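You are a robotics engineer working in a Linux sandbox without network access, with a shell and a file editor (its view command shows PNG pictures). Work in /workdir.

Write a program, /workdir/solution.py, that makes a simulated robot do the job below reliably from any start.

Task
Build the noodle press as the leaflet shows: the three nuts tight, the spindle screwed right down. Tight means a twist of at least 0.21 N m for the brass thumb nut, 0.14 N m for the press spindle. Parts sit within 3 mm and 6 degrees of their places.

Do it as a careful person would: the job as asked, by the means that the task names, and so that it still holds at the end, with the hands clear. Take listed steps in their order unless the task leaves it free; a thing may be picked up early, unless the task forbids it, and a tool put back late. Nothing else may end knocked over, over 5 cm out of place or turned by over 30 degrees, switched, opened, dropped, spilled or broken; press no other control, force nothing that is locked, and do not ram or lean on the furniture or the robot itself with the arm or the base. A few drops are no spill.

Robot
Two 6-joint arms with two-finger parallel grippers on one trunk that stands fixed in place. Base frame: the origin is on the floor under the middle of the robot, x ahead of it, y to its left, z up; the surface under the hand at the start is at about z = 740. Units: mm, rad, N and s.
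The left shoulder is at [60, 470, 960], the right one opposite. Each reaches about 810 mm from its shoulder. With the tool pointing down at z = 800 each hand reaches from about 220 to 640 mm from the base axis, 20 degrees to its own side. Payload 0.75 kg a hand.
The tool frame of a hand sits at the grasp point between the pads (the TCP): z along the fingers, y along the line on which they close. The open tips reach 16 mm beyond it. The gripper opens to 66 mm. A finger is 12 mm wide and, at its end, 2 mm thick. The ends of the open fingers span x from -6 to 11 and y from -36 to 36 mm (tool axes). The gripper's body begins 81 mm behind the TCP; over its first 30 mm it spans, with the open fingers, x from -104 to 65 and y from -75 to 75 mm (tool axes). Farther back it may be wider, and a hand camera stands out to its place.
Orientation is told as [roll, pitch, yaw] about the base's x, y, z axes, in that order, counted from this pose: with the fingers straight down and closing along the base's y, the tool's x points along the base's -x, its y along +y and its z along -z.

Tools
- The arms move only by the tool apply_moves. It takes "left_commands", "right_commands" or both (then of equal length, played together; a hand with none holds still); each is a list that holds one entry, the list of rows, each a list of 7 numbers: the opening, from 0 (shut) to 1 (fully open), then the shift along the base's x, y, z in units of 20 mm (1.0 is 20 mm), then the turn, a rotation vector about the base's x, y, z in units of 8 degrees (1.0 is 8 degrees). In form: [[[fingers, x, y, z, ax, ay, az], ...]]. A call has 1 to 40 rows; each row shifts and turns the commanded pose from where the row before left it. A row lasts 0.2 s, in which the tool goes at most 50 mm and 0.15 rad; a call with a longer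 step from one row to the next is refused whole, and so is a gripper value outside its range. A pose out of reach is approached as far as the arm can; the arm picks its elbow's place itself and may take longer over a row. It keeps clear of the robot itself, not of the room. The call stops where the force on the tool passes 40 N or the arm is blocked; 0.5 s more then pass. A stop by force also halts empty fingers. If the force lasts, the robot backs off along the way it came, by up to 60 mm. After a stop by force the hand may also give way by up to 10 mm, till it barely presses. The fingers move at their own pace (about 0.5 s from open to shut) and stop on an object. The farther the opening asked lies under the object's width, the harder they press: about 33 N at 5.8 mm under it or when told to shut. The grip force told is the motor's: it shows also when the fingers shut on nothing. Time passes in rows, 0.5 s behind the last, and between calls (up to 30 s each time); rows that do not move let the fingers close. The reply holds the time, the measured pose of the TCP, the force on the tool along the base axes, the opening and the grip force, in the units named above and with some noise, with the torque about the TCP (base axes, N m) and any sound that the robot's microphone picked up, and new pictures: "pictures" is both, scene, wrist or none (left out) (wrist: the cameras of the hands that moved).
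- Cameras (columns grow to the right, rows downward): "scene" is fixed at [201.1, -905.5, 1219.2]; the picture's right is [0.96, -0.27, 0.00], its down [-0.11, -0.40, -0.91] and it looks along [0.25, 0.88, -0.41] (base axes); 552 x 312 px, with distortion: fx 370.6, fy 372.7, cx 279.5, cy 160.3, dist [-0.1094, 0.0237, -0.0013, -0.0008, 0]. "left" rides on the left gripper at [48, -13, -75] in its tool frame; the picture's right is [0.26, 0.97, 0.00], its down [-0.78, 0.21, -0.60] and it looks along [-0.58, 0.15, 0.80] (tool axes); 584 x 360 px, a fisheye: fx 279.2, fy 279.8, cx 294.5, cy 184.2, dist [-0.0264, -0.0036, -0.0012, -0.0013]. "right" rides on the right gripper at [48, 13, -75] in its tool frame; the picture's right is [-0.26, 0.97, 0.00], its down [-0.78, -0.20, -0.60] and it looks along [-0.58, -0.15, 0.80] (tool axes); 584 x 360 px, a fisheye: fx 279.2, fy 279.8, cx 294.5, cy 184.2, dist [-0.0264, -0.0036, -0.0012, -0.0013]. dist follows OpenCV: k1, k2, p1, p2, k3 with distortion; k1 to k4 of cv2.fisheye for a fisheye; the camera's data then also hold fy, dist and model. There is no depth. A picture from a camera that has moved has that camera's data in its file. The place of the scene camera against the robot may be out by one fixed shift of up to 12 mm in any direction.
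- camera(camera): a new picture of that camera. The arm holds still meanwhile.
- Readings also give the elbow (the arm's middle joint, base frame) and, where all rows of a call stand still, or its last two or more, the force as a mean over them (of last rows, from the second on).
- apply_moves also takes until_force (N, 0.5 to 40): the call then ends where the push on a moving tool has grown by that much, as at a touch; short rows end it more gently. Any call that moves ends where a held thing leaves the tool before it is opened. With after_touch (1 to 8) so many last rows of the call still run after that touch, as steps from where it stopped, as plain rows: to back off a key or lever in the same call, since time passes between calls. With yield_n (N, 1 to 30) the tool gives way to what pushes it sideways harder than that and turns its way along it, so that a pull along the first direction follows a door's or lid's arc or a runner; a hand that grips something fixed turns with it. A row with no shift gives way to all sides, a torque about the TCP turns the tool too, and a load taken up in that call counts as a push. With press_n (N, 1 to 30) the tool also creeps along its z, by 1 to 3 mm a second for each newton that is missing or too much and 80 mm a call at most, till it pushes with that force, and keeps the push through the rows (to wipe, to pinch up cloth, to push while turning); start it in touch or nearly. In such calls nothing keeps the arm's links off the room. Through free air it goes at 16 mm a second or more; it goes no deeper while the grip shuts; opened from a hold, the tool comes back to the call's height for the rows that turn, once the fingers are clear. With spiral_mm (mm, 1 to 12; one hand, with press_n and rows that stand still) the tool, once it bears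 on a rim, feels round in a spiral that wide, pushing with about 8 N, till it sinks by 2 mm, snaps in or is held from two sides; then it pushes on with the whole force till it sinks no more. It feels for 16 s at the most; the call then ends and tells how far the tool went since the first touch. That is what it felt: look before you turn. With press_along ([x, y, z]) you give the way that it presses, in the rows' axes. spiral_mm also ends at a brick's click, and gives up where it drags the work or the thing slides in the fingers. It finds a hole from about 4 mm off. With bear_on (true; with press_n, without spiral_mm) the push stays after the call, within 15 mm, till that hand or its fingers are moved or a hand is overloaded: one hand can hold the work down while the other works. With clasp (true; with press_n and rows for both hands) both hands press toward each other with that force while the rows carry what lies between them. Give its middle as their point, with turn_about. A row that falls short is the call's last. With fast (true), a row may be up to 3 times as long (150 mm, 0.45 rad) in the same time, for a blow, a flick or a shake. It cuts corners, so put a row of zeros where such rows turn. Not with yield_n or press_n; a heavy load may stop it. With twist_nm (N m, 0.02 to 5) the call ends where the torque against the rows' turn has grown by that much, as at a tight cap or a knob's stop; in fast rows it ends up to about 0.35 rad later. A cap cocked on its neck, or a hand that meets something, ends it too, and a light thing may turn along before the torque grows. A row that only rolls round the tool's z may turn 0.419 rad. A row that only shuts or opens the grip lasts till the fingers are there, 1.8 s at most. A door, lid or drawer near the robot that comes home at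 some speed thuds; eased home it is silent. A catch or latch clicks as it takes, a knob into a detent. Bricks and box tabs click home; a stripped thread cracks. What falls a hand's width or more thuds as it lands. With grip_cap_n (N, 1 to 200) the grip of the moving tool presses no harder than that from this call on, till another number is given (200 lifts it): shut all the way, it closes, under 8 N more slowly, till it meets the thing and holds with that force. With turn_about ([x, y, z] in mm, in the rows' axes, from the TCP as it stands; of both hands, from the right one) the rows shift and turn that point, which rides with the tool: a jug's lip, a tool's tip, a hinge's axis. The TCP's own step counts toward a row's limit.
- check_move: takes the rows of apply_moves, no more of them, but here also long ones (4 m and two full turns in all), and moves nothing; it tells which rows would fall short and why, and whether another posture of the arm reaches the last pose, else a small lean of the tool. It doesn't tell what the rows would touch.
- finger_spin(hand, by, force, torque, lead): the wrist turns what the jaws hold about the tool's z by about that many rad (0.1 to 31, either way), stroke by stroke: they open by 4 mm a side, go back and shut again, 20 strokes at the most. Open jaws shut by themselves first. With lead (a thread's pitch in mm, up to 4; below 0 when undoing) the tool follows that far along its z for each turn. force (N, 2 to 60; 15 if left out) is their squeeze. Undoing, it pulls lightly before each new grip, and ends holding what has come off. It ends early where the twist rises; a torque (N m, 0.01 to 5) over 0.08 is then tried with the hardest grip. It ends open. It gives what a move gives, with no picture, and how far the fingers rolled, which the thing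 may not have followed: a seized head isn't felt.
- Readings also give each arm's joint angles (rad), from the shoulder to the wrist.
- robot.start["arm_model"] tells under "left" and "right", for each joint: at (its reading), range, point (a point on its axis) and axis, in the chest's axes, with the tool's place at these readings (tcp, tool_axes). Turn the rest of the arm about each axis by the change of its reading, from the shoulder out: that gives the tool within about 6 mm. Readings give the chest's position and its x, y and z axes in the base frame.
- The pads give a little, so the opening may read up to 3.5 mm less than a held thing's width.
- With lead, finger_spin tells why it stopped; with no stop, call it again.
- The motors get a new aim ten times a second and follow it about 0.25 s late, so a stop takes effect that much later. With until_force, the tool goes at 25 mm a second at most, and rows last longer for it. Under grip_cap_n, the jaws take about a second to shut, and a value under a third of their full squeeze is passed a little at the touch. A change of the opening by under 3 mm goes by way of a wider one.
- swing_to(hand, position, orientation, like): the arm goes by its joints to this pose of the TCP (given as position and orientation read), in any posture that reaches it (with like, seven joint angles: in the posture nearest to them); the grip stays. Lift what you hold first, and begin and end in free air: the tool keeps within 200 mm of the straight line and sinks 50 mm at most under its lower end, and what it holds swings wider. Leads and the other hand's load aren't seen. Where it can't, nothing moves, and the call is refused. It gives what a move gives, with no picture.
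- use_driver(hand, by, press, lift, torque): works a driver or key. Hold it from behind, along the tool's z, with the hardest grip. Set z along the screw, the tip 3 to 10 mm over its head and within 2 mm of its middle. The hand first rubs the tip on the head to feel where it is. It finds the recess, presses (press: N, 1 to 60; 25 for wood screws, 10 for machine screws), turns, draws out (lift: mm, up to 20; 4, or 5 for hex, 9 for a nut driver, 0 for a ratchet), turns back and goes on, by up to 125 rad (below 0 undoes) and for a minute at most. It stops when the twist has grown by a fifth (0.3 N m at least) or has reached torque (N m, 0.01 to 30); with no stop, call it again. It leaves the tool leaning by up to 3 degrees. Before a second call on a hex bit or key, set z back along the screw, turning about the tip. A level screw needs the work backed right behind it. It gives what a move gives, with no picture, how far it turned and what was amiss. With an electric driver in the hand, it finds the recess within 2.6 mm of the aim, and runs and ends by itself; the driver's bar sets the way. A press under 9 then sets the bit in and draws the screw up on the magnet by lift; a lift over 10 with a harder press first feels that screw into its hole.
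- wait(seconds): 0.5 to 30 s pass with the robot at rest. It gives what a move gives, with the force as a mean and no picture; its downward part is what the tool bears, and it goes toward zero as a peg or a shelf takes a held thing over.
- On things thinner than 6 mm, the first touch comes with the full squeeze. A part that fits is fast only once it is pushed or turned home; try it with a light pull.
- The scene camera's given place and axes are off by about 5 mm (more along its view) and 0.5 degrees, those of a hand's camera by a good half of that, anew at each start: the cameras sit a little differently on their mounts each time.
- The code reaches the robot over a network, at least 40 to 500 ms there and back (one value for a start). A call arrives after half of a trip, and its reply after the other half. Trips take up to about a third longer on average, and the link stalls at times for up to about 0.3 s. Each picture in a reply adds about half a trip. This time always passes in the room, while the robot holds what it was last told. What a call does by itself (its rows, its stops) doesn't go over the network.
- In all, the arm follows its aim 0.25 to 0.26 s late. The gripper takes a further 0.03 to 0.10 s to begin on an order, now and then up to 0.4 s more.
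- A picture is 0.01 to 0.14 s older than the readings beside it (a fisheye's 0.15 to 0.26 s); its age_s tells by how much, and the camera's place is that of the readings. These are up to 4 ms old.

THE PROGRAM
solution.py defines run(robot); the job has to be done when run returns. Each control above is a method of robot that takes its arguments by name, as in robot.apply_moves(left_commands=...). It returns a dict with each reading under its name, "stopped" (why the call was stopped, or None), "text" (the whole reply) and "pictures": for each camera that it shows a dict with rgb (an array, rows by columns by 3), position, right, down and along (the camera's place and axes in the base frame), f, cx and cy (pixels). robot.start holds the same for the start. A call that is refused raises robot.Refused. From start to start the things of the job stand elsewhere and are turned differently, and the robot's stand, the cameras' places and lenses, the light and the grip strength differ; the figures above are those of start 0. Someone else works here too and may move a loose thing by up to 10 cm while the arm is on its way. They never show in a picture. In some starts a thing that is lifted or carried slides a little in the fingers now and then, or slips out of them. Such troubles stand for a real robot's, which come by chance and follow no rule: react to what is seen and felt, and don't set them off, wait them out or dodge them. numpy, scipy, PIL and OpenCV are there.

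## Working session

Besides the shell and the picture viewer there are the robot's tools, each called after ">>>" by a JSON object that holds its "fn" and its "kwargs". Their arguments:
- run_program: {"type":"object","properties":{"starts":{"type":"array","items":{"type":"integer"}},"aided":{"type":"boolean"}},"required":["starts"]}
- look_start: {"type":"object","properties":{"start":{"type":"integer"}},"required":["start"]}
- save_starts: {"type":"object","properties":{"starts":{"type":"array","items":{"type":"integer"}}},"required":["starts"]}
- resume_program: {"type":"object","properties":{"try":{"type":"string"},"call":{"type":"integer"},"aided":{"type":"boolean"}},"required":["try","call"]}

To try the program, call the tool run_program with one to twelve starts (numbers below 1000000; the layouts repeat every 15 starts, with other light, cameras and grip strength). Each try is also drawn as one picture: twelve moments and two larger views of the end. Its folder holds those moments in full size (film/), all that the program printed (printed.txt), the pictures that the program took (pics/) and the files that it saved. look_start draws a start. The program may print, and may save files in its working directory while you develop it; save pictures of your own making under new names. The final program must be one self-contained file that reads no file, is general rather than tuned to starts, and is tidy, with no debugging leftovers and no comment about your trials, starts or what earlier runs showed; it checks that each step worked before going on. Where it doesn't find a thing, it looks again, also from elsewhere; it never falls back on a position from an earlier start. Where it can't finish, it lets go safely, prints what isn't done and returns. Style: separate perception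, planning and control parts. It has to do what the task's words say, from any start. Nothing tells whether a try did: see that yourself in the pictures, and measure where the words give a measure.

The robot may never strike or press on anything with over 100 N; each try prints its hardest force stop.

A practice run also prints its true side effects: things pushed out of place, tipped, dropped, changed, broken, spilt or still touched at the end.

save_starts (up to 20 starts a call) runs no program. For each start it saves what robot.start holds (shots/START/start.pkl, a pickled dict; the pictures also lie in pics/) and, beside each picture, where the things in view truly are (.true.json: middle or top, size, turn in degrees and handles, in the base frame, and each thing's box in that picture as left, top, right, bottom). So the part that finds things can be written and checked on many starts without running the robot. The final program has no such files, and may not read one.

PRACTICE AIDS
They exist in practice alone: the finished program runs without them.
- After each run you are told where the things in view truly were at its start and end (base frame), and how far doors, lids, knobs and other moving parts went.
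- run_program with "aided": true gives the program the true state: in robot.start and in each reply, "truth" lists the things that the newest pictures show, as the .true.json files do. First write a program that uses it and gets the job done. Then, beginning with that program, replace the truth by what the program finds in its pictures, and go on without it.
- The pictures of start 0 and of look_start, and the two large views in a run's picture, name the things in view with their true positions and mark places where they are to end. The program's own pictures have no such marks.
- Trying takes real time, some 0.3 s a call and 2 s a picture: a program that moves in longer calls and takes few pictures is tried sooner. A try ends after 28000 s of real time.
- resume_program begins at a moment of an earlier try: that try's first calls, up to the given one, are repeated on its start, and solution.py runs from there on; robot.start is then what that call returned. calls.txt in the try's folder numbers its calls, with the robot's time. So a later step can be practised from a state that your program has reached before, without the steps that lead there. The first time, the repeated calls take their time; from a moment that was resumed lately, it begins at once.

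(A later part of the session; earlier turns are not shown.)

```bash
cd /workdir; cat src/34_parts.py src/36_scene.py
```

```text
# ======================================================================================
# Perception: finding the loose parts
# ======================================================================================

FREE = np.array([0.15, 0.15, 0.15, 5.0, 5.0, 4.0])
ASKEW = np.array([0.04, 0.04, 0.04, 2.0, 2.0, 1.0])
CLEARLY_SEEN = 0.36


class Relief:
    """The views' edges laid over each other at each height, in which a shape is sought at all places at once."""

    RISE, MARGIN = 10 / 3, 45

    def __init__(self, views, plan, boards):
        self.views, self.plan, self.layers = views, plan, {}
        self.board_rims = on_boards(boards, plan.at(0), 5) & ~on_boards(boards, plan.at(0), -4)

    def layer(self, level):
        if level not in self.layers:
            points, total, weights = self.plan.at(TABLE_Z + level * self.RISE), 0.0, 0.0
            for view in self.views:
                pixels = view.project(points)
                along_x, along_y = np.gradient(pixels @ [1, 1j])
                weight = view.shows(pixels) * np.minimum(1, 300 / length(points - view.eye)) ** 4
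                total = total + sampled(view.grain, pixels) @ [1, -1j] * np.exp(2j * np.angle(along_x + 1j * along_y)) * weight
                weights = weights + weight
            field = np.pad(total / (weights + 0.1) * np.where(self.board_rims & (level < 5), 0.3, 1), self.MARGIN)
            self.layers[level] = field.real.astype(np.float32), field.imag.astype(np.float32)
        return self.layers[level]

    def match(self, kind, T):
        """For each place, how well the edges agree with the outline from above of a kind posed about the origin."""
        above = carried(inverse(T), Z * 1e5)
        points, tangents = kind.edges(above, (2.5 + kind.reach / 9) / length(above))
        seen = ~kind.hides(points, above)
        points, turns = carried(T, points[seen]), -(unit(tangents[seen] @ T[:2, :3].T) @ [1, 1j]) ** 2
        cells = np.round((points - Z * TABLE_Z) / [self.plan.cell, self.plan.cell, self.RISE]).astype(int) + [self.MARGIN, self.MARGIN, 0]
        rows, columns = self.plan.xy.shape[:2]
        total = np.zeros((rows, columns), np.float32)
        for (i, j, level), turn in zip(cells, turns):
            for field, weight in zip(self.layer(level), (turn.real, turn.imag)):
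                cv2.scaleAdd(field[i:i + rows, j:j + columns], weight, total, total)
        return total / (len(points) + 2)


def resting(kind, R):
    """The pose of a turned kind with its middle over the origin and its lowest point at height 0."""
    return pose(R, np.r_[-(R @ kind.middle)[:2], -(kind.hull @ R[2]).min() - 0.1])


def attitudes(kind, tilt):
    """The ways in which a kind can face at a tilt given in degrees."""
    step, sine = 9.0 / kind.reach, abs(math.sin(math.radians(tilt)))
    period = np.pi if kind.either_way and tilt == 90 else TURN
    yaws = np.linspace(0, period, int(period * min(1, 1.5 * sine) / step) + 1, endpoint=False)
    spins = np.arange(0, TURN / kind.spokes, step) if kind.spokes and sine < 0.9 else [0.0]
    return [resting(kind, rot_z(yaw) @ rot_y(math.radians(tilt)) @ rot_z(spin)) for yaw in yaws for spin in spins]


def likely_poses(relief, kind, tilts, boards, known):
    """The poses at which a kind matches best, apart from each other and from the known things."""
    plan = relief.plan
    poses = [shifted(T, Z * ground) for tilt in tilts for T in attitudes(kind, tilt) for ground in (TABLE_Z, BOARD_Z)[:1 + (tilt in kind.rests)]]
    raised = on_boards(boards, plan.at(0), 8)
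    for foot in (thing for thing in known if thing.kind is FOOT):
        raised |= length(plan.xy - foot.T[:2, 3]) < FOOT_RADIUS
    barred = {False: on_boards(boards, plan.at(0), -kind.reach - 5), True: ~raised}
    best, which = np.zeros(plan.xy.shape[:2]), np.zeros(plan.xy.shape[:2], int)
    for index, T in enumerate(poses):
        score = relief.match(kind, T) * ~barred[carried(T, kind.hull)[:, 2].min() > TABLE_Z + 5]
        which[score > best] = index
        best = np.maximum(best, score)
    for thing in known:
        for piece in thing.kind.pieces if thing.kind in (*PARTS, LEAFLET) and thing.kind is not DISH else ():
            cells = (carried(thing.T, piece)[:, :2] - plan.xy[0, 0]) / plan.cell
            cv2.fillConvexPoly(best, cv2.convexHull(cells[:, ::-1].round().astype(np.int32)), 0)
    for _ in range(2 * kind.count + 3):
        spot = plan.peak(best)
        if best.max() > 0.1:
            yield shifted(poses[which.flat[best.argmax()]], (*spot, 0))
        best[length(plan.xy - spot) < 14] = 0


def closest_views(views, point, count):
    showing = [view for view in views if view.shows(view.project(point))]
    return sorted(showing, key=lambda view: length(point - view.eye))[:count]


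def colour_share(views, thing, blockers):
    """How much of what should show of the thing has its colour."""
    points, values = thing.skin[::3], [np.zeros(5)]
    for view in views:
        pixels = view.project(points[view.unhidden(points, {thing, *blockers})])
        values.append(likeness(sampled(view.smooth, pixels), view, thing.kind.colour))
    return float(np.concatenate(values).mean())


def seat(thing, boards):
    """Puts a thing that rests in one of its usual ways exactly on its ground; else leaves it as it was seen."""
    kind = thing.kind
    if kind.either_way and thing.T[2, 2] < 0:
        thing.T = thing.T @ pose(rot_y(np.pi), 2 * kind.middle)
    axis, tilt = thing.T[:3, 2], tilt_of(thing.T)
    rest = min(np.radians(kind.rests), key=lambda usual: abs(usual - tilt))
    T = resting(kind, swing(axis, rot_z(heading(axis)) @ rot_y(rest)[:, 2]) @ thing.T[:3, :3])
    bottom = (thing.middle - carried(T, kind.middle))[2]
    ground = min((TABLE_Z, BOARD_Z), key=lambda z: abs(z - bottom))
    backed = on_boards(boards, thing.middle, 4 if ground == BOARD_Z else -4) == (ground == BOARD_Z)
    if backed and abs(bottom - ground) < 4.5 and abs(tilt - rest) < 0.02 + 2.0 / kind.reach:
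        thing.T = shifted(T, (*thing.middle[:2], ground))
    thing.expect(FLAT if tilt_of(thing.T) < 1e-4 else ASKEW)


def evidence(views, thing, blockers):
    """How surely the views show the thing where it is thought to be, from 0 to 1."""
    edges = sweep(views, thing, np.zeros((1, 3)), blockers)[0]
    return edges * ramp(colour_share(views, thing, blockers), 0.0, 0.3)


def sighting(views, kind, T, boards, known):
    """A thing fitted from a rough pose, and the evidence for it."""
    thing = Thing(kind, T, FREE)
    near = closest_views(views, thing.middle, 7)
    adjust(near, [thing], (3, 2.5, 2, 1.5, 1.2, 1), known, cameras=False)
    seat(thing, boards)
    adjust(near, [thing], (1.5, 1), known, cameras=False)
    sunk = ground_under(boards, thing.skin) - thing.skin[:, 2]
    return evidence(near, thing, known) * ramp(sunk.max(), 12, 4), thing


def sharpened(views, kind, T, known):
    """The pose close to a rough one at which the views agree best with a kind."""
    thing = Thing(kind, T)
    hinge = pose(p=thing.middle)
    poses = [hinge @ pose(rot_z(yaw)) @ inverse(hinge) @ T for yaw in span(0.24, 0.08)]
    move_to_best(closest_views(views, thing.middle, 7), thing, poses, grid(span(3.6, 1.2), span(3.6, 1.2), span(1.2, 1.2)), known)
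    return thing.T


def ground_under(boards, points):
    return np.where(on_boards(boards, points, -3), BOARD_Z, TABLE_Z)


def overlap(a, b):
    """Whether two things would lie in each other."""
    if length(a.middle - b.middle) > a.kind.reach + b.kind.reach or b.kind.colour == "wood":
        return False
    return any((cKDTree(p.skin).query(q.skin, distance_upper_bound=3.0)[0] < 3.0).mean() > 0.15 for p, q in ((a, b), (b, a)))


def find_parts(views, wanted, plan, boards, known, hints=()):
    """Finds as many as it can of the wanted kinds, first as they usually rest, then askew, then in what room is left.

    Hints are sightings on the press, which count for more and may touch what is known.
    """
    relief, found, wanted = Relief(views, plan, boards), [], list(wanted)
    candidates, hinted = [(score + 0.08, thing) for score, thing in hints], [thing for _, thing in hints]
    for usual, askew, least in ((True, False, 0.6), (False, True, 0.46), (True, True, CLEARLY_SEEN)):
        for kind in dict.fromkeys(wanted):
            odd = (9, 18) if kind.spokes else range(15, 90 if kind.either_way else 180, 15)
            for tilts in [[tilt] for tilt in kind.rests] * usual + [odd] * askew:
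                poses = list(likely_poses(relief, kind, tilts, boards, known + found))
                poses += [sharpened(views, kind, T, known + found) for T in poses if usual and askew]
                candidates += [sighting(views, kind, T, boards, known + found) for T in poses]
        for score, thing in sorted(candidates, key=lambda candidate: -candidate[0]):
            others = found if thing in hinted else known + found
            if score > least and thing.kind in wanted and not any(overlap(thing, other) for other in others):
                wanted.remove(thing.kind)
                found.append(thing)
    return found


# ======================================================================================
# Perception: keeping track of everything
# ======================================================================================

FAINTLY_SEEN = 0.22
UNDER_CAMERA = np.array([0.007, 0.007, 0.015, 4.0, 4.0, 2.0])
STANDING = np.array([1e-4, 1e-4, 0.05, 3.0, 3.0, 1.2])
IN_FINGERS = np.array([0.015, 0.15, 0.015, 4.0, 0.7, 4.0])
IN_ITS_SEAT = np.array([0.01, 0.01, 0.02, 1.5, 1.5, 0.5])
NEAR_ITS_SEAT = np.array([0.03, 0.03, 0.02, 1.5, 1.5, 2.0])
ON_ITS_THREAD = np.array([0.005, 0.005, 0.05, 0.4, 0.4, 2.0])
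CLOSE_FIT = (2.5, 2, 1.5, 1.2, 1, 1)


def upright(T, z):
    return pose(swing(T[:3, 2], Z) @ T[:3, :3], (*T[:2, 3], z))


def yawed(T, angles):
    return [nudged(T, np.r_[0, 0, angle, 0, 0, 0]) for angle in angles]


class Scene:
    """All that is known of the table: the foot with what is mounted on it, the loose parts and the fixtures."""

    def __init__(self, views):
        for calibration in {view.calibration for view in views}:
            calibrate_mount([view for view in views if view.calibration is calibration])
        for view in views:
            view.place()
        self.foot, self.boards = find_ground(views)
        if evidence(views, self.foot, ()) < CLEARLY_SEEN:
            raise Setback("the press foot was not found")
        self.fixtures = [find_leaflet(views, self.boards), Thing(PEGS, self.boards[0].T), Thing(STAND, self.boards[1].T)]
        middle = np.mean([board.middle[1] for board in self.boards])
        self.low, self.high = np.array([find_table_edge(views), middle - 620]), np.array([780, middle + 620])
        self.loose = []
        self.loose += find_parts(views, self.missing, self.plan(), self.boards, self.things)

    @property
    def things(self):
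        return self.foot.group + self.loose + self.fixtures

    @property
    def missing(self):
        known = [thing.kind for thing in self.things]
        return [kind for kind in PARTS for _ in range(kind.count - known.count(kind))]

    def mounted(self, kind):
        return [part for part in self.foot.riders if part.kind is kind]

    def cloud(self, without=()):
        """Points on all that a hand has to keep clear of."""
        return np.vstack([thing.skin for thing in self.things if thing not in without] + [ROBOT_STAND.skin]).astype(np.float32)

    def plan(self, centre=None, reach=np.inf):
        centre = self.low if centre is None else centre[:2]
        return Plan(2.5, np.clip(centre - reach, self.low, self.high - 50), np.clip(centre + reach, self.low + 50, self.high))

    def review(self, views, places, centre=None, reach=np.inf):
        """Checks what the views show against what is known, and seeks what has gone, also at places on the foot."""
        balance(views, self.boards)
        inside = [thing for thing in (self.foot, *self.loose) if centre is None or length(thing.middle[:2] - centre[:2]) < reach]
        for thing in inside:
            near = closest_views(views, thing.middle, 6)
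            if thing is self.foot and len(near) > 1:
                if self.track_foot(near) < CLEARLY_SEEN:
                    self.find_foot(views)
                self.foot.move_to(upright(self.foot.T, TABLE_Z))
                self.foot.expect(FLAT)
                adjust(near, [self.foot], CLOSE_FIT, self.things)
                self.review_dish(near)
            elif len(near) > 1 and self.track_part(near, thing) < CLEARLY_SEEN:
                self.loose.remove(thing)
        hints = [self.sighting_over(views, kind, self.foot.T @ T, heights) for kind, T, heights in places if kind in self.missing]
        self.loose += find_parts(views, self.missing, self.plan(centre, reach), self.boards, self.things, hints)

    def review_dish(self, views):
        """Counts the dish as loose again, with all that stands over it, if something has knocked it out of its shallow seat."""
        for dish in self.mounted(DISH) if not self.mounted(NUT) else ():
            before, score = dish.T, evidence(views, dish, self.things)
            clearer = self.track(views, dish, NEAR_ITS_SEAT, 45.0) > max(CLEARLY_SEEN, score + 0.1)
            if clearer and length((dish.T - self.foot.T)[:2, 3]) > 4.0:
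                self.loose += [part for part in self.foot.riders if part.kind is not LONG_SLEEVE]
                self.foot.riders = self.mounted(LONG_SLEEVE)
            else:
                dish.T = before

    def sighting_over(self, views, kind, seat, heights):
        """The evidence for a part in a seat, or stuck at about one of the heights above it, and that part."""
        part, near = Thing(kind, seat), closest_views(views, seat[:3, 3], 6)
        tips = np.outer(np.arange(0, np.pi, 0.06), Z) if kind is SPINDLE else np.vstack([np.zeros(3), circle(6) * 0.07, circle(8) * 0.15])
        twists = np.array([np.r_[tip, 0, 0, height] for tip in tips for height in heights])
        shifts = grid(span(1.5, 1.5), span(1.5, 1.5), span(7.5, 1.5))
        move_to_best(near, part, [nudged(seat, twist) for twist in twists], shifts, self.things, doubt=0.2 * length(twists[:, None, :2]))
        part.expect(ASKEW)
        adjust(near, [part], CLOSE_FIT, self.things, cameras=False)
        return evidence(near, part, self.things), part

    def find_foot(self, views):
        """Seeks the foot after someone has moved it."""
        plan, old = self.plan(self.foot.middle, 160), upright(self.foot.T, TABLE_Z)
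        spot = plan.peak(Relief(views, plan, self.boards).match(DISC, pose(p=Z * TABLE_Z)))
        poses = yawed(pose(old[:3, :3], (*spot, TABLE_Z)), span(TURN / 6, 0.025))
        move_to_best(views, self.foot, poses, grid(span(3, 1.5), span(3, 1.5), [0]), spacing=12)
        if self.track_foot(views) < FAINTLY_SEEN:
            self.foot.move_to(old)
            raise Setback("the press foot was not found")

    def track(self, views, thing, spread, reach, yaws=(0.0,)):
        """Refits a thing that should be near where it was; it stays there unless the views bear out the fit."""
        balance(views, self.boards)
        before, shifts = thing.T, grid(span(reach, 1.0), span(reach, 1.0), [0])
        move_to_best(views, thing, yawed(before, yaws), shifts, self.things, doubt=0.003 * length(shifts) + 0.5 * np.abs(yaws)[:, None])
        thing.expect(spread)
        adjust(views, [thing], CLOSE_FIT, self.things, cameras=False)
        score = evidence(views, thing, self.things)
        if score < FAINTLY_SEEN:
            thing.move_to(before)
        return score

    def track_foot(self, views, reach=9.0):
        self.foot.move_to(upright(self.foot.T, TABLE_Z))
        return self.track(views, self.foot, UNDER_CAMERA, reach, span(0.06, 0.015))

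    def track_part(self, views, part):
        level = tilt_of(part.T) < 0.01
        yaws = span(0.06, 0.02) if part.kind.spokes or not level else (0.0,)
        return self.track(views, part, STANDING if level else ASKEW, 11.0, yaws)

    def track_held(self, view, part, in_hand, scope=1):
        """Refits a held part, which may have slid, spun or swung in the fingers; returns the evidence for it."""
        balance([view], self.boards)
        tool, slides = view.tool, grid(span(7 * scope, 0.8), span(1, 1), span(7 * scope, 0.8))
        pads, angles, part.T = tool @ pose(p=(PAD_MIDDLE, 0, 8)), span(0.24 * scope, 0.03), tool @ in_hand
        doubt = (0.25 * abs(angles)[:, None] + 0.006 * length(slides * [1, 3, 1])) / scope
        for hinge, turn in [(part.T, rot_z)] * bool(part.kind.spokes) + [(pads, rot_y)]:
            poses = [hinge @ pose(turn(angle)) @ inverse(hinge) @ part.T for angle in angles]
            move_to_best([view], part, poses, slides @ tool[:3, :3].T, self.things, doubt=doubt)
        part.expect(IN_FINGERS, pads)
        adjust([view], [part], (4, 3) + CLOSE_FIT, self.things, cameras=False)
        score = evidence([view], part, self.things)
        return score if score > CLEARLY_SEEN or scope > 1 else self.track_held(view, part, in_hand, 2)

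    def track_seated(self, view, part, seat, highest):
        """Fits a part that was let go over its seat, and may have stuck on its way down."""
        shifts = grid(span(2, 1.0), span(2, 1.0), np.arange(0, highest, 1.0))
        move_to_best([view], part, [seat], shifts, self.things, doubt=0.02 * length(shifts[:, :2]) + 0.001 * shifts[:, 2])
        part.expect(NEAR_ITS_SEAT)
        adjust([view], [part], CLOSE_FIT, self.things, cameras=False)
        return evidence([view], part, self.things)

    def track_screw(self, view, part, lowest):
        """Fits a nut or the spindle somewhere on its thread, above its lowest pose."""
        poses = yawed(lowest, np.arange(0, np.pi, 0.02) if part.kind.spokes else [0.0])
        shifts = grid(span(1, 1.0), span(1, 1.0), np.arange(-1, 18, 0.5))
        move_to_best([view], part, poses, shifts, self.things, doubt=0.02 * length(shifts[:, :2]))
        part.expect(ON_ITS_THREAD)
        adjust([view], [part], CLOSE_FIT, self.things, cameras=False)
        return evidence([view], part, self.things)

    def follow_foot(self, view, rod, pin, turn):
        """Refits the foot after one of its rods was drawn to the pin, which turned it by about that much."""
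        held = pose(rot_z(turn) @ (self.foot.T @ rod)[:3, :3], (*pin[:2], TABLE_Z))
        poses = [T @ inverse(rod) for T in yawed(held, span(0.6, 0.015))]
        move_to_best([view], self.foot, poses, grid(span(6, 1.5), span(6, 1.5), [0]), self.things, 10)
        return self.track_foot([view])
```

```bash
cd /workdir; cat src/40_planning.py
```

```text
# ======================================================================================
# Planning: the leaflet's steps, and the ways to hold each part
# ======================================================================================

# `rest` and `entry` are heights of a part's underside above the table: in its seat, and where it first meets its guide.
# It is first pushed in by `probe`, and may be let go as far as `drop` above its rest.
Step = collections.namedtuple("Step", "kind seats rest entry probe drop guide")
CENTRE = [np.eye(4)]
STEPS = [
    Step(DISH, CENTRE, 13, 15, 3.5, 0, FOOT),
    Step(LONG_SLEEVE, RODS, 13, ROD_TOP, 11, 45, FOOT),
    Step(HOLDER, CENTRE, 73, ROD_TOP, 8, 25, FOOT),
    Step(CUP, CENTRE, 53, 81, 11, 5, HOLDER),
    Step(PISTON, CENTRE, 56, 103, 10, 20, CUP),
    Step(SHORT_SLEEVE, RODS, 81, ROD_TOP, 11, 25, FOOT),
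    Step(BRIDGE, CENTRE, 126, ROD_TOP, 10, 0, FOOT),
    Step(NUT, RODS, 143.5, ROD_TOP, 8.5, 0, FOOT),
    Step(SPINDLE, CENTRE, 131, 150, 11, 0, BRIDGE),
]
SET_DOWN = Step(None, (), 0, 8, 0, 0, None)
LOOKING_GAP = 16.0

Grip = collections.namedtuple("Grip", "tool width cost lean", defaults=(0.0, 0))
LEANS = (0, 12, -12, 24, -24, 36, -36, 48, -48, 60, -60, 75, -75, 90, -90)


def grips_at(tips, closing, width, depths, toward=-Z, leans=LEANS, cost=0.0, lean_cost=0.0, best_lean=0):
    """Grips whose fingertips reach down to a point of the part; a depth tells how far beyond the TCP they hold it."""
    R = np.stack([np.cross(closing, toward), closing, toward], 1)
    grips = []
    for lean, depth in itertools.product(leans, depths):
        pad, turn = np.array([PAD_MIDDLE, 0, depth]), rot_y(math.radians(lean))
        beyond = max(turn[2] @ (FINGER_CORNERS[corner] - pad) for corner in ("toe", "heel"))
        tool = pose(R @ turn, tips - toward * beyond) @ pose(p=-pad)
        grips.append(Grip(tool, width, cost + 0.08 * (depth - depths[0]) + lean_cost * math.radians(lean - best_lean) ** 2, lean))
    return grips


def all_grips():
    wall, bearings = rot_y(0.43), [rot_z(a) for a in np.radians([30, 12, 48])]
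    shallow = dict(leans=(12, 0, 24, -12, 36), lean_cost=12, best_lean=11)
    grips = {
        DISH: [grips_at((43.4, 0, 23) - 16 * wall[:, 2], s * wall[:, 0], 2.6, [6], -wall[:, 2], LEANS[:7], lean_cost=2) for s in (1, -1)],
        LONG_SLEEVE: [grips_at((0, 0, 38), Y, 18, [3, 9, 13])],
        HOLDER: [grips_at(R @ (34.3, 0, 1), s * R[:, 0], 10, [12], **shallow) for R in bearings for s in (1, -1)]
        + [grips_at((0, 48, 1), s * X, 17.4, [12], cost=0.7, **shallow) for s in (1, -1)],
        CUP: [grips_at((0, 0, 34.5), Y, 55, [8, 12])],
        PISTON: [grips_at((0, 0, 42), Y, 16, [3, 9], lean_cost=0.5), grips_at((0, 0, 16), Y, 16, [6], cost=1)],
        SHORT_SLEEVE: [grips_at((0, 0, 23), Y, 18, [3, 9, 13])],
        BRIDGE: [grips_at((0, 0, 11), rot_z(a)[:, 0], 30, [9], leans=LEANS[:9], lean_cost=1) for a in np.arange(8) * TURN / 24],
        NUT: [grips_at((0, 0, 2), Y, 28, [9, 12], lean_cost=1, best_lean=6)],
        SPINDLE: [grips_at((0, 0, 42), X, 21.8, [6], leans=LEANS[:9])]
        + [grips_at((0, 21, 53.6) - 7 * rot_y(b)[:, 2], s * rot_y(b)[:, 0], 13, [9], -rot_y(b)[:, 2], LEANS[:5], cost=1.5)
           for b in span(1.4, 0.35) for s in (1, -1)],
    }
    return {kind: sum(groups, []) for kind, groups in grips.items()}


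GRIPS = all_grips()


def alike_poses(kind, T, spokes):
    """Poses in which a part with so many spokes looks the same as at T."""
    spins = np.arange(spokes) * TURN / spokes if spokes else heading(T[2, :2]) + np.arange(24) * TURN / 24
    poses = [T @ pose(rot_z(spin)) for spin in spins]
    return poses + [P @ pose(rot_y(np.pi), 2 * kind.middle) for P in poses if kind.either_way]


def seat_spokes(step):
    return 3 if step.kind in (HOLDER, BRIDGE) else 0


def squared_up(T, seat, spokes):
    """The pose in a seat that is nearest to the attitude T."""
    R = swing(T[:3, 2], seat[:3, 2]) @ T[:3, :3]
    if spokes:
        R = R @ rot_z(-wrapped(heading(R[:, 0] @ seat[:3, :3]), TURN / spokes))
    return pose(R, seat[:3, 3])


def holes_of(kind):
    return np.array([place[:3, 3] for place in (RODS if kind in (HOLDER, BRIDGE) else CENTRE)])


def entry_depths(step, T, seat):
    """How far each hole of a part at T has got on to its guide."""
    holes = holes_of(step.kind)
    off = carried(inverse(squared_up(T, seat, seat_spokes(step))) @ T, holes) - holes
    if step.kind is DISH:
        return np.where((length(off[:, :2]) < 2.3) & (off[:, 2] < 5), np.inf, 0.0)
    return np.where(length(off[:, :2]) < 5.0, step.entry - step.rest - off[:, 2], 0.0)


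def levelled(kind, T):
    """The pose T of a part made level about its highest hole."""
    pivot, R = max(carried(T, holes_of(kind)), key=lambda hole: hole[2]), swing(T[:3, 2], Z)
    return pose(R, pivot - R @ pivot) @ T


def sits(step, T, seat):
    """Whether a part at T lies in its seat."""
    gap = twist_between(squared_up(T, seat, seat_spokes(step)), T)
    lowest, highest = (-12.0, 3.3) if step.kind in (NUT, SPINDLE) else (-4.5, 4.5)
    level = length(gap[:2]) < 0.04 + 2.0 / step.kind.reach and abs(gap[2]) < 0.06
    return level and lowest < gap[5] < highest and length(gap[3:5]) < (2.5 if step.kind is DISH else 3.5)


def way_out(tool):
    """The direction nearest to straight up in which open fingers slide off what they held."""
    return unit(Z - tool[2, 1] * tool[:3, 1])


def hover_over(tool, part):
    """The pose above a grip from which the part is looked at."""
    tips = carried(tool, Z * FINGER_TIP)[2] - 5
    return shifted(tool, way_out(tool) * max(32.0, carried(part.T, part.kind.hull)[:, 2].max() + 10 - tips))


# ======================================================================================
# Planning: clearances and routes
# ======================================================================================

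class Shape:
    """A set of convex pieces."""

    def __init__(self, pieces):
        planes = []
        for piece in pieces:
            normals = np.unique(np.vstack([ConvexHull(piece).equations[:, :3], np.eye(3), -np.eye(3)]).round(1), axis=0)
            planes.append(np.c_[unit(normals), (piece @ unit(normals).T).max(0)])
        self.planes, self.starts = np.vstack(planes).astype(np.float32), np.cumsum([0] + [len(p) for p in planes[:-1]])
        self.corners = np.vstack(pieces)
        self.middle, self.half = (self.corners.max(0) + self.corners.min(0)) / 2, np.ptp(self.corners, axis=0) / 2

    def clearance(self, T, points, most=20.0):
        """How far at least the points lie from the shape at pose T."""
        local = (T[:3, :3].T.astype(np.float32) @ points.T) - (T[:3, 3] @ T[:3, :3]).astype(np.float32)[:, None]
        for axis in range(3):
            local = local[:, abs(local[axis] - self.middle[axis]) < self.half[axis] + most]
        if not local.size:
            return most
        return min(most, float(np.maximum.reduceat(self.planes[:, :3] @ local - self.planes[:, 3:], self.starts).min()))

    def headroom(self, T, boards):
        """How far the shape is above the table and the boards."""
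        corners = carried(T, self.corners)
        return (corners[:, 2] - ground_under(boards, corners)).min()


@functools.lru_cache(maxsize=64)
def hand_shape(opening):
    return Shape([side for piece in FINGER_PIECES for side in on_fingers(piece, opening)] + HAND_PIECES)


@functools.cache
def part_shape(kind):
    return Shape(kind.pieces)


def tightness(clearance, roomy=12.0):
    return np.inf if clearance < 1.5 else 0.03 * max(0.0, roomy - clearance) ** 2


def strain(q):
    """How awkward a posture is: a stretched arm or a straight wrist moves poorly."""
    if not within(WORKING_RANGE, q):
        return np.inf
    return 6 * max(0, 0.95 - q[2]) ** 2 + 5 * max(0, 0.6 - q[4]) ** 2 + 0.25 * q[3] ** 2 + 0.02 * q[5] ** 2


def cheapest(options, judge, bound=np.inf):
    """The least total cost among (cost, option) pairs, and its result; judge(option) gives a further cost and the result."""
    best = None
    for cost, option in sorted(options, key=lambda pair: pair[0]):
        if cost >= bound:
            break
        further, result = judge(option)
        if cost + further < bound:
            bound, best = cost + further, result
    return (np.inf if best is None else bound), best


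def raised(calibration, q, rise):
    """Joint angles that lift the tool, drawn toward the shoulder as far as the arm needs for it."""
    tool = shifted(calibration.tool(q), Z * rise)
    inward = unit((SHOULDER[calibration.hand] - tool[:3, 3]) * [1, 1, 0])
    for pull in range(0, 160, 15):
        lifted = calibration.joints(shifted(tool, inward * pull))
        if lifted is not None and lifted[2] > 0.45 and abs(lifted - q).max() < 1.2 and abs(lifted[5]) < 2.93:
            return lifted
    return None


def route(scene, calibration, start, end, opening, load=None, in_hand=None):
    """Stations in joint space from start to end, at the lowest height that is clear."""
    cloud = scene.cloud(without=[load])
    shapes = [(hand_shape(round(opening)), np.eye(4))] + ([(part_shape(load.kind), in_hand)] if load else [])

    def room(q):
        tool = calibration.tool(q)
        return min(min(shape.clearance(tool @ T, cloud), shape.headroom(tool @ T, scene.boards)) for shape, T in shapes)

    def shortfall(a, b, wanted):
        count = 2 + int(abs((b - a) * [1, 1, 1, 0.4, 0.4, 0.25]).max() / 0.03)
        worst = 0.0
        for q in np.linspace(a, b, count):
            worst = max(worst, wanted - room(q))
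            if worst > wanted:
                return np.inf
        return 40 * worst

    def lifts(q):
        wanted = min(16.0, room(q)) - 2.0
        tops = [(rise, raised(calibration, q, rise) if rise else q) for rise in (0, 25, 50, 80, 110, 145, 185, 230)]
        return [(rise + shortfall(q, top, max(wanted, 0.5)) * (rise > 0), top) for rise, top in tops if top is not None]

    pairs = [(a + b, (up, down)) for (a, up), (b, down) in itertools.product(lifts(start), lifts(end))]
    stations = cheapest(pairs, lambda tops: (shortfall(*tops, 16.0), [*tops, end]))[1]
    if stations is None:
        raise Setback("no clear way for the %s arm" % calibration.hand)
    return stations


# ======================================================================================
# Planning: who takes a part, how, and where it goes
# ======================================================================================

Take = collections.namedtuple("Take", "T opening")
Put = collections.namedtuple("Put", "T drop seat")
Carry = collections.namedtuple("Carry", "hand part grip take put step")
RELEASE_GAP, DEAREST = 5.0, 16.0
RIM_MARKS = ring(FOOT_RADIUS, FOOT_HEIGHT, 25)
FOOT_MARKS = np.vstack([RIM_MARKS] + [carried(rod, grid([0], [0], np.linspace(30, ROD_TOP + 1, 9))) for rod in RODS])


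def nearest_hand(point):
    return min(HANDS, key=lambda hand: length(point[:2] - SHOULDER[hand][:2]))


class Planner:
    def __init__(self, scene, calibrations):
        self.scene, self.calibrations, self.sights = scene, calibrations, {}
        self.failures = collections.Counter()

    def effort(self, hand, tool, above):
        """The cost of working at a tool pose and at another above it."""
        if tool[2, 2] > -0.3:
            return np.inf
        joints = self.calibrations[hand].joints
        low = joints(tool)
        if strain(low) == np.inf:
            return np.inf
        high = joints(above)
        return np.inf if high is None or abs(high - low).max() > 1.5 else max(strain(low), strain(high)) + 2 * (1 + tool[2, 2])

    def blindness(self, hand, part, T, grip):
        """The cost of seeing little of the foot, or a sleeve end on, while the part hovers at T."""
        calibration = self.calibrations[hand]
        if (hand, round(grip.width)) not in self.sights:
            self.sights[hand, round(grip.width)] = View(calibration.picture, calibration, np.ones(6), grip.width)
        view = self.sights[hand, round(grip.width)]
        view.pose = T @ grip.tool @ calibration.mount()
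        view.eye = view.pose[:3, 3]
        marks = carried(self.scene.foot.T, FOOT_MARKS)
        weights = 1 / (1 + (length(marks - T[:3, 3]) / 70) ** 2)
        seen = view.unhidden(marks, [Thing(part.kind, T)])
        end_on = (part.kind in SLEEVES) * ramp(length(unit(view.eye - carried(T, part.kind.middle))[:2]), 0.26, 0.17)
        return 12 * max(0.0, 0.6 - np.average(seen, weights=weights)) ** 2 + 7 * ramp(seen[:len(RIM_MARKS)].mean(), 0.3, 0.0) + 2.5 * end_on

    def takes(self, hand, part, grip):
        options = []
        for T in alike_poses(part.kind, part.T, part.kind.spokes):
            tool = T @ grip.tool
            uphill = (part.kind is HOLDER) * max(0.0, T[2, :2] @ grip.tool[:2, 3])
            options.append((self.effort(hand, tool, shifted(tool, Z * 40)) + 0.3 * uphill, T))
        return [option for option in options if option[0] < np.inf]

    def judge_take(self, part, grip, T, cloud):
        tool, best = T @ grip.tool, (np.inf, None)
        poses = [shifted(tool, way_out(tool) * rise) for rise in (0, 16, 40)]
        for gap in (11, 6):
            shape = hand_shape(round(min(FULL_OPENING, grip.width + 2 * gap)))
            headroom = shape.headroom(tool, self.scene.boards)
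            if headroom > 0.2:
                cost = 0.2 * max(0, 2 - headroom) + tightness(min(shape.clearance(P, cloud) for P in poses))
                if cost < best[0]:
                    cost += tightness(min(shape.clearance(P, part.skin.astype(np.float32)) for P in poses[:2]), 9.0)
                    best = min(best, (cost, Take(T, min(FULL_OPENING, grip.width + 2 * gap))), key=lambda pair: pair[0])
        return best

    def puts(self, hand, kind, grip, step, seats):
        """Ways to bring a grip to the seats, a dict of poses."""
        rise = LOOKING_GAP + (step.entry if step is SET_DOWN else max(step.entry, ROD_TOP)) - step.rest
        slant = 2.5 * (math.acos(min(1.0, -grip.tool[2, 2])) / 0.63) ** 3 * (step.kind in (*SLEEVES, NUT))
        options = []
        for key, seat_pose in seats.items():
            for T in alike_poses(kind, seat_pose, seat_spokes(step))[:seat_spokes(step) or 24]:
                tool = T @ grip.tool
                options.append((self.effort(hand, tool, shifted(tool, Z * rise)) + slant, (T, key)))
        return [option for option in options if option[0] < np.inf]

    def judge_put(self, hand, part, grip, step, T, key, cloud):
        tool, shape = T @ grip.tool, hand_shape(round(min(FULL_OPENING, grip.width + 2 * RELEASE_GAP)))
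        room = min(shape.clearance(shifted(tool, Z * (step.drop + rise)), cloud) for rise in (15, 35, 65, 100))
        if step is SET_DOWN:
            cost = tightness(part_shape(part.kind).clearance(T, cloud, 30.0) - 8, 22.0) + 1e9 * (shape.headroom(tool, self.scene.boards) < 0.2)
        else:
            cost = self.blindness(hand, part, shifted(T, Z * (step.entry + LOOKING_GAP - step.rest)), grip)
        best = (np.inf, None)
        for drop in range(step.drop, -1, -5):
            room = min(room, shape.clearance(shifted(tool, Z * drop), cloud))
            if room < 1.5:
                break
            best = min(best, (cost + tightness(room, 9.0) + 0.03 * drop, Put(T, drop, key)), key=lambda pair: pair[0])
        return best

    def put(self, hand, part, grip, step, seats):
        """The best way to bring a part in a given grip to one of the seats."""
        cloud = self.scene.cloud(without=[part])
        return cheapest(self.puts(hand, part.kind, grip, step, seats), lambda option: self.judge_put(hand, part, grip, step, *option, cloud))

    def covered(self, part, ignore):
        """Whether another loose part lies over this one."""
        others = [other.skin for other in self.scene.loose if other is not part and other not in ignore]
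        cloud = np.vstack(others + [ROBOT_STAND.skin]).astype(np.float32)
        return any(part_shape(part.kind).clearance(shifted(part.T, Z * rise), cloud) < -3.0 for rise in range(8, 130, 4))

    def carry(self, part, step, seats, bound=DEAREST, ignore=()):
        """The best way to take a part to one of the seats in one grip."""
        if self.covered(part, ignore):
            return np.inf, None
        cloud = self.scene.cloud(without=[part, *ignore])
        near = [cloud[length(cloud[:, :2] - p[:2]) < 340] for p in (part.middle, np.mean([T[:3, 3] for T in seats.values()], 0))]
        options = []
        for hand, grip in itertools.product(HANDS, GRIPS[part.kind]):
            takes = self.takes(hand, part, grip) if length(part.middle - SHOULDER[hand]) < 830 else ()
            puts = self.puts(hand, part.kind, grip, step, seats) if takes else ()
            if puts:
                least = min(cost for cost, _ in takes) + min(cost for cost, _ in puts)
                doubt = 1.2 * self.failures[part.kind, hand, grip.lean]
                options.append((grip.cost + doubt + least, (hand, grip, takes, puts, least)))

        def judge(option):
            hand, grip, takes, puts, least = option
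            taking, take = cheapest(takes, lambda T: self.judge_take(part, grip, T, near[0]), bound)
            putting, put = cheapest(puts, lambda choice: self.judge_put(hand, part, grip, step, *choice, near[1]), bound - taking)
            return taking + putting - least, Carry(hand, part, grip, take, put, step)

        return cheapest(options, judge, bound)

    def free_spots(self, part, hands, keep_clear=(), count=4, lying=False, ignore=()):
        """Poses, best first, at which a part can be set on flat ground within reach of the hands."""
        scene, kind = self.scene, part.kind
        radius = kind.reach if lying else kind.radius
        base = min(radius, 42.0)
        points = Plan(10, scene.low + (base + 25, 120), scene.high - 120).at(0).reshape(-1, 3)
        flat = on_boards(scene.boards, points, -base - 4) | ~on_boards(scene.boards, points, radius + 8)
        obstacles = np.vstack([scene.cloud(without=[part, *ignore])[:, :2], *keep_clear])
        room = cKDTree(obstacles).query(points[:, :2])[0] - (base + radius) / 2
        cost = np.where(flat & (room > 16), (np.maximum(0, 65 - room) / 28) ** 2, np.inf) + length(points - scene.foot.middle * [1, 1, 0]) / 400
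        for hand in hands:
            distance = length(points[:, :2] - SHOULDER[hand][:2])
            cost += (np.maximum(0, distance - 520) / 70) ** 2 + (np.maximum(0, 330 - distance) / 40) ** 2
        spots = []
        while len(spots) < count and cost.min() < 25:
            best = points[cost.argmin()]
            T = resting(kind, rot_z(heading(best - SHOULDER[hands[0]])) @ rot_y(-math.radians(kind.rests[-1]))) if lying else np.eye(4)
            spots.append(shifted(T, best + Z * ground_under(scene.boards, best)))
            cost[length(points - best) < 45] = np.inf
        return spots

    def move_aside(self, parts, keep_clear):
        """A carry that takes one of the parts to free ground; one that lies may stay lying."""
        user = nearest_hand(self.scene.foot.middle)
        options = [(rank / 2 + 4 * lying + (hand != user), (part, spot))
                   for part in parts for lying in {False, tilt_of(part.T) > 0.7} for hand in HANDS
                   for rank, spot in enumerate(self.free_spots(part, [hand], [keep_clear], 3, lying))]
        return cheapest(options, lambda option: self.carry(option[0], SET_DOWN, {0: option[1]}))[1]

    def way_to(self, part, step, seats, ignore=()):
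        """The cost of getting a part to a seat, and the first carry: straight there, or to a spot for a new grip."""
        best = self.carry(part, step, seats, ignore=ignore)
        surcharge = 3.0 + 6.0 * (part.kind is SPINDLE)
        if best[0] > surcharge + 2:
            for spot in self.free_spots(part, [nearest_hand(part.middle), nearest_hand(self.scene.foot.middle)], ignore=ignore):
                first, carry = self.carry(part, SET_DOWN, {0: spot}, min(DEAREST, best[0] - surcharge), ignore)
                if carry:
                    moved = Thing(part.kind, carry.put.T)
                    second = self.carry(moved, step, seats, min(DEAREST, best[0] - surcharge - first), [part, *ignore])[0]
                    best = min(best, (first + second + surcharge, carry), key=lambda pair: pair[0])
        return best

    def make_room(self, part, step, seats):
        """A carry that moves away a neighbour of a part, or of the spot where it would get a new grip."""
        movable = [other for other in self.scene.loose if other is not part and other.kind is not SPINDLE]
        wish = self.way_to(part, step, seats, movable)[1]
        if wish is None:
            return None
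        places = [wish.put.T[:2, 3]] * (wish.step is SET_DOWN) + [part.middle[:2]]
        ground = np.vstack([place + grid(span(75, 15), span(75, 15)) for place in places])
        gaps = [(length(other.skin[:, :2] - place).min() - part.kind.radius, other) for other in movable for place in places]
        carries = (self.move_aside([other], ground) for gap, other in sorted(gaps, key=lambda pair: pair[0]) if gap < 90)
        return next(filter(None, carries), None)

    def spot_for_load(self, hand, part, grip):
        """A pose on free ground for a part that is already held."""
        around = self.scene.foot.middle[:2] + np.vstack([circle(60) * radius for radius in (60, 120, 170)])[:, :2]
        spots = [spot for lying in (False, True) for spot in self.free_spots(part, [hand], [around], 4, lying)]
        as_held = [resting(part.kind, rot_z(yaw) @ part.T[:3, :3]) for yaw in (0, 0.7, -0.7)]
        spots += [shifted(T, spot[:3, 3]) for spot in spots[:4] for T in as_held]
        put = cheapest(enumerate(spots), lambda spot: self.put(hand, part, grip, SET_DOWN, {0: spot}))[1]
        if put is None:
            raise Setback("no place to set the %s down" % part.kind.name)
        return put.T

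    def turning_pose(self, part, thread, hands=HANDS):
        """The hand and the upright tool pose at which a stroke on a nut or the spindle begins."""
        options = []
        for hand, T in itertools.product(hands, alike_poses(SPINDLE, part.T, part.kind.spokes)):
            tool = pose(swing(T[:3, 2], Z) @ T[:3, :3] @ rot_z(np.pi / 2) @ TOOL_DOWN, carried(T, Z * thread.tcp))
            q, above = (self.calibrations[hand].joints(shifted(tool, Z * rise)) for rise in (0, 32))
            if q is not None and above is not None and above[2] > 0.3 and SIDE[hand] * q[5] < ROLL_LIMIT:
                options.append((-SIDE[hand] * q[5] - 8 * q[2], hand, tool))
        if not options:
            raise Setback("the %s lies out of reach" % part.kind.name)
        return min(options, key=lambda option: option[0])[1:]

    def check_room(self, hand, part, grip, step, T):
        """Makes sure that the hand still fits over the press after its load has swung."""
        if self.judge_put(hand, part, grip, step, T, 0, self.scene.cloud(without=[part]))[1] is None:
            raise Setback("the %s has swung too far in the fingers" % part.kind.name)

    def next_seats(self):
        """The step and the pose of each seat that is to be filled next."""
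        open_steps = [step for step in STEPS if self.open_seats(step)]
        return [(step, T) for step in open_steps[:1] for T in self.open_seats(step).values()]

    def likely_places(self):
        """Where on the foot the next parts may sit or have stuck: their kind, seat and heights above it."""
        back = inverse(self.scene.foot.T)
        return [(step.kind, back @ T, np.arange(-6, min(step.entry - step.rest, 80) + 7, 14)) for step, T in self.next_seats()]

    def open_seats(self, step):
        """The poses of the step's seats that are still empty, by their number."""
        seats = {key: self.seat_pose(step, key) for key in range(len(step.seats))}
        return {key: T for key, T in seats.items() if not any(length(p.T[:2, 3] - T[:2, 3]) < 30 for p in self.scene.mounted(step.kind))}

    def seat_pose(self, step, key):
        foot = self.scene.foot
        T = foot.T @ pose(p=step.seats[key][:3, 3] + Z * step.rest)
        for guide in self.scene.mounted(step.guide):
            T = shifted(T, (guide.middle - carried(foot.T, Z * (guide.middle - foot.T[:3, 3])[2])) * [1, 1, 0])
        return T

    def next_carry(self, step):
        """The carry that gets on best with a step."""
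        seats, parts = self.open_seats(step), [part for part in self.scene.loose if part.kind is step.kind]
        options = [(0.0, part) for part in parts]
        cost, carry = cheapest(options, lambda part: self.carry(part, step, seats), 3.0)
        if carry is None:
            cost, carry = cheapest(options, lambda part: self.way_to(part, step, seats))
        for part in parts:
            ground = part.middle[:2] + grid(span(90, 15), span(90, 15))
            carry = carry or self.make_room(part, step, seats) or self.move_aside([part], ground)
        if carry is None:
            raise Setback("no way to take the %s to its place" % step.kind.name)
        return carry
```

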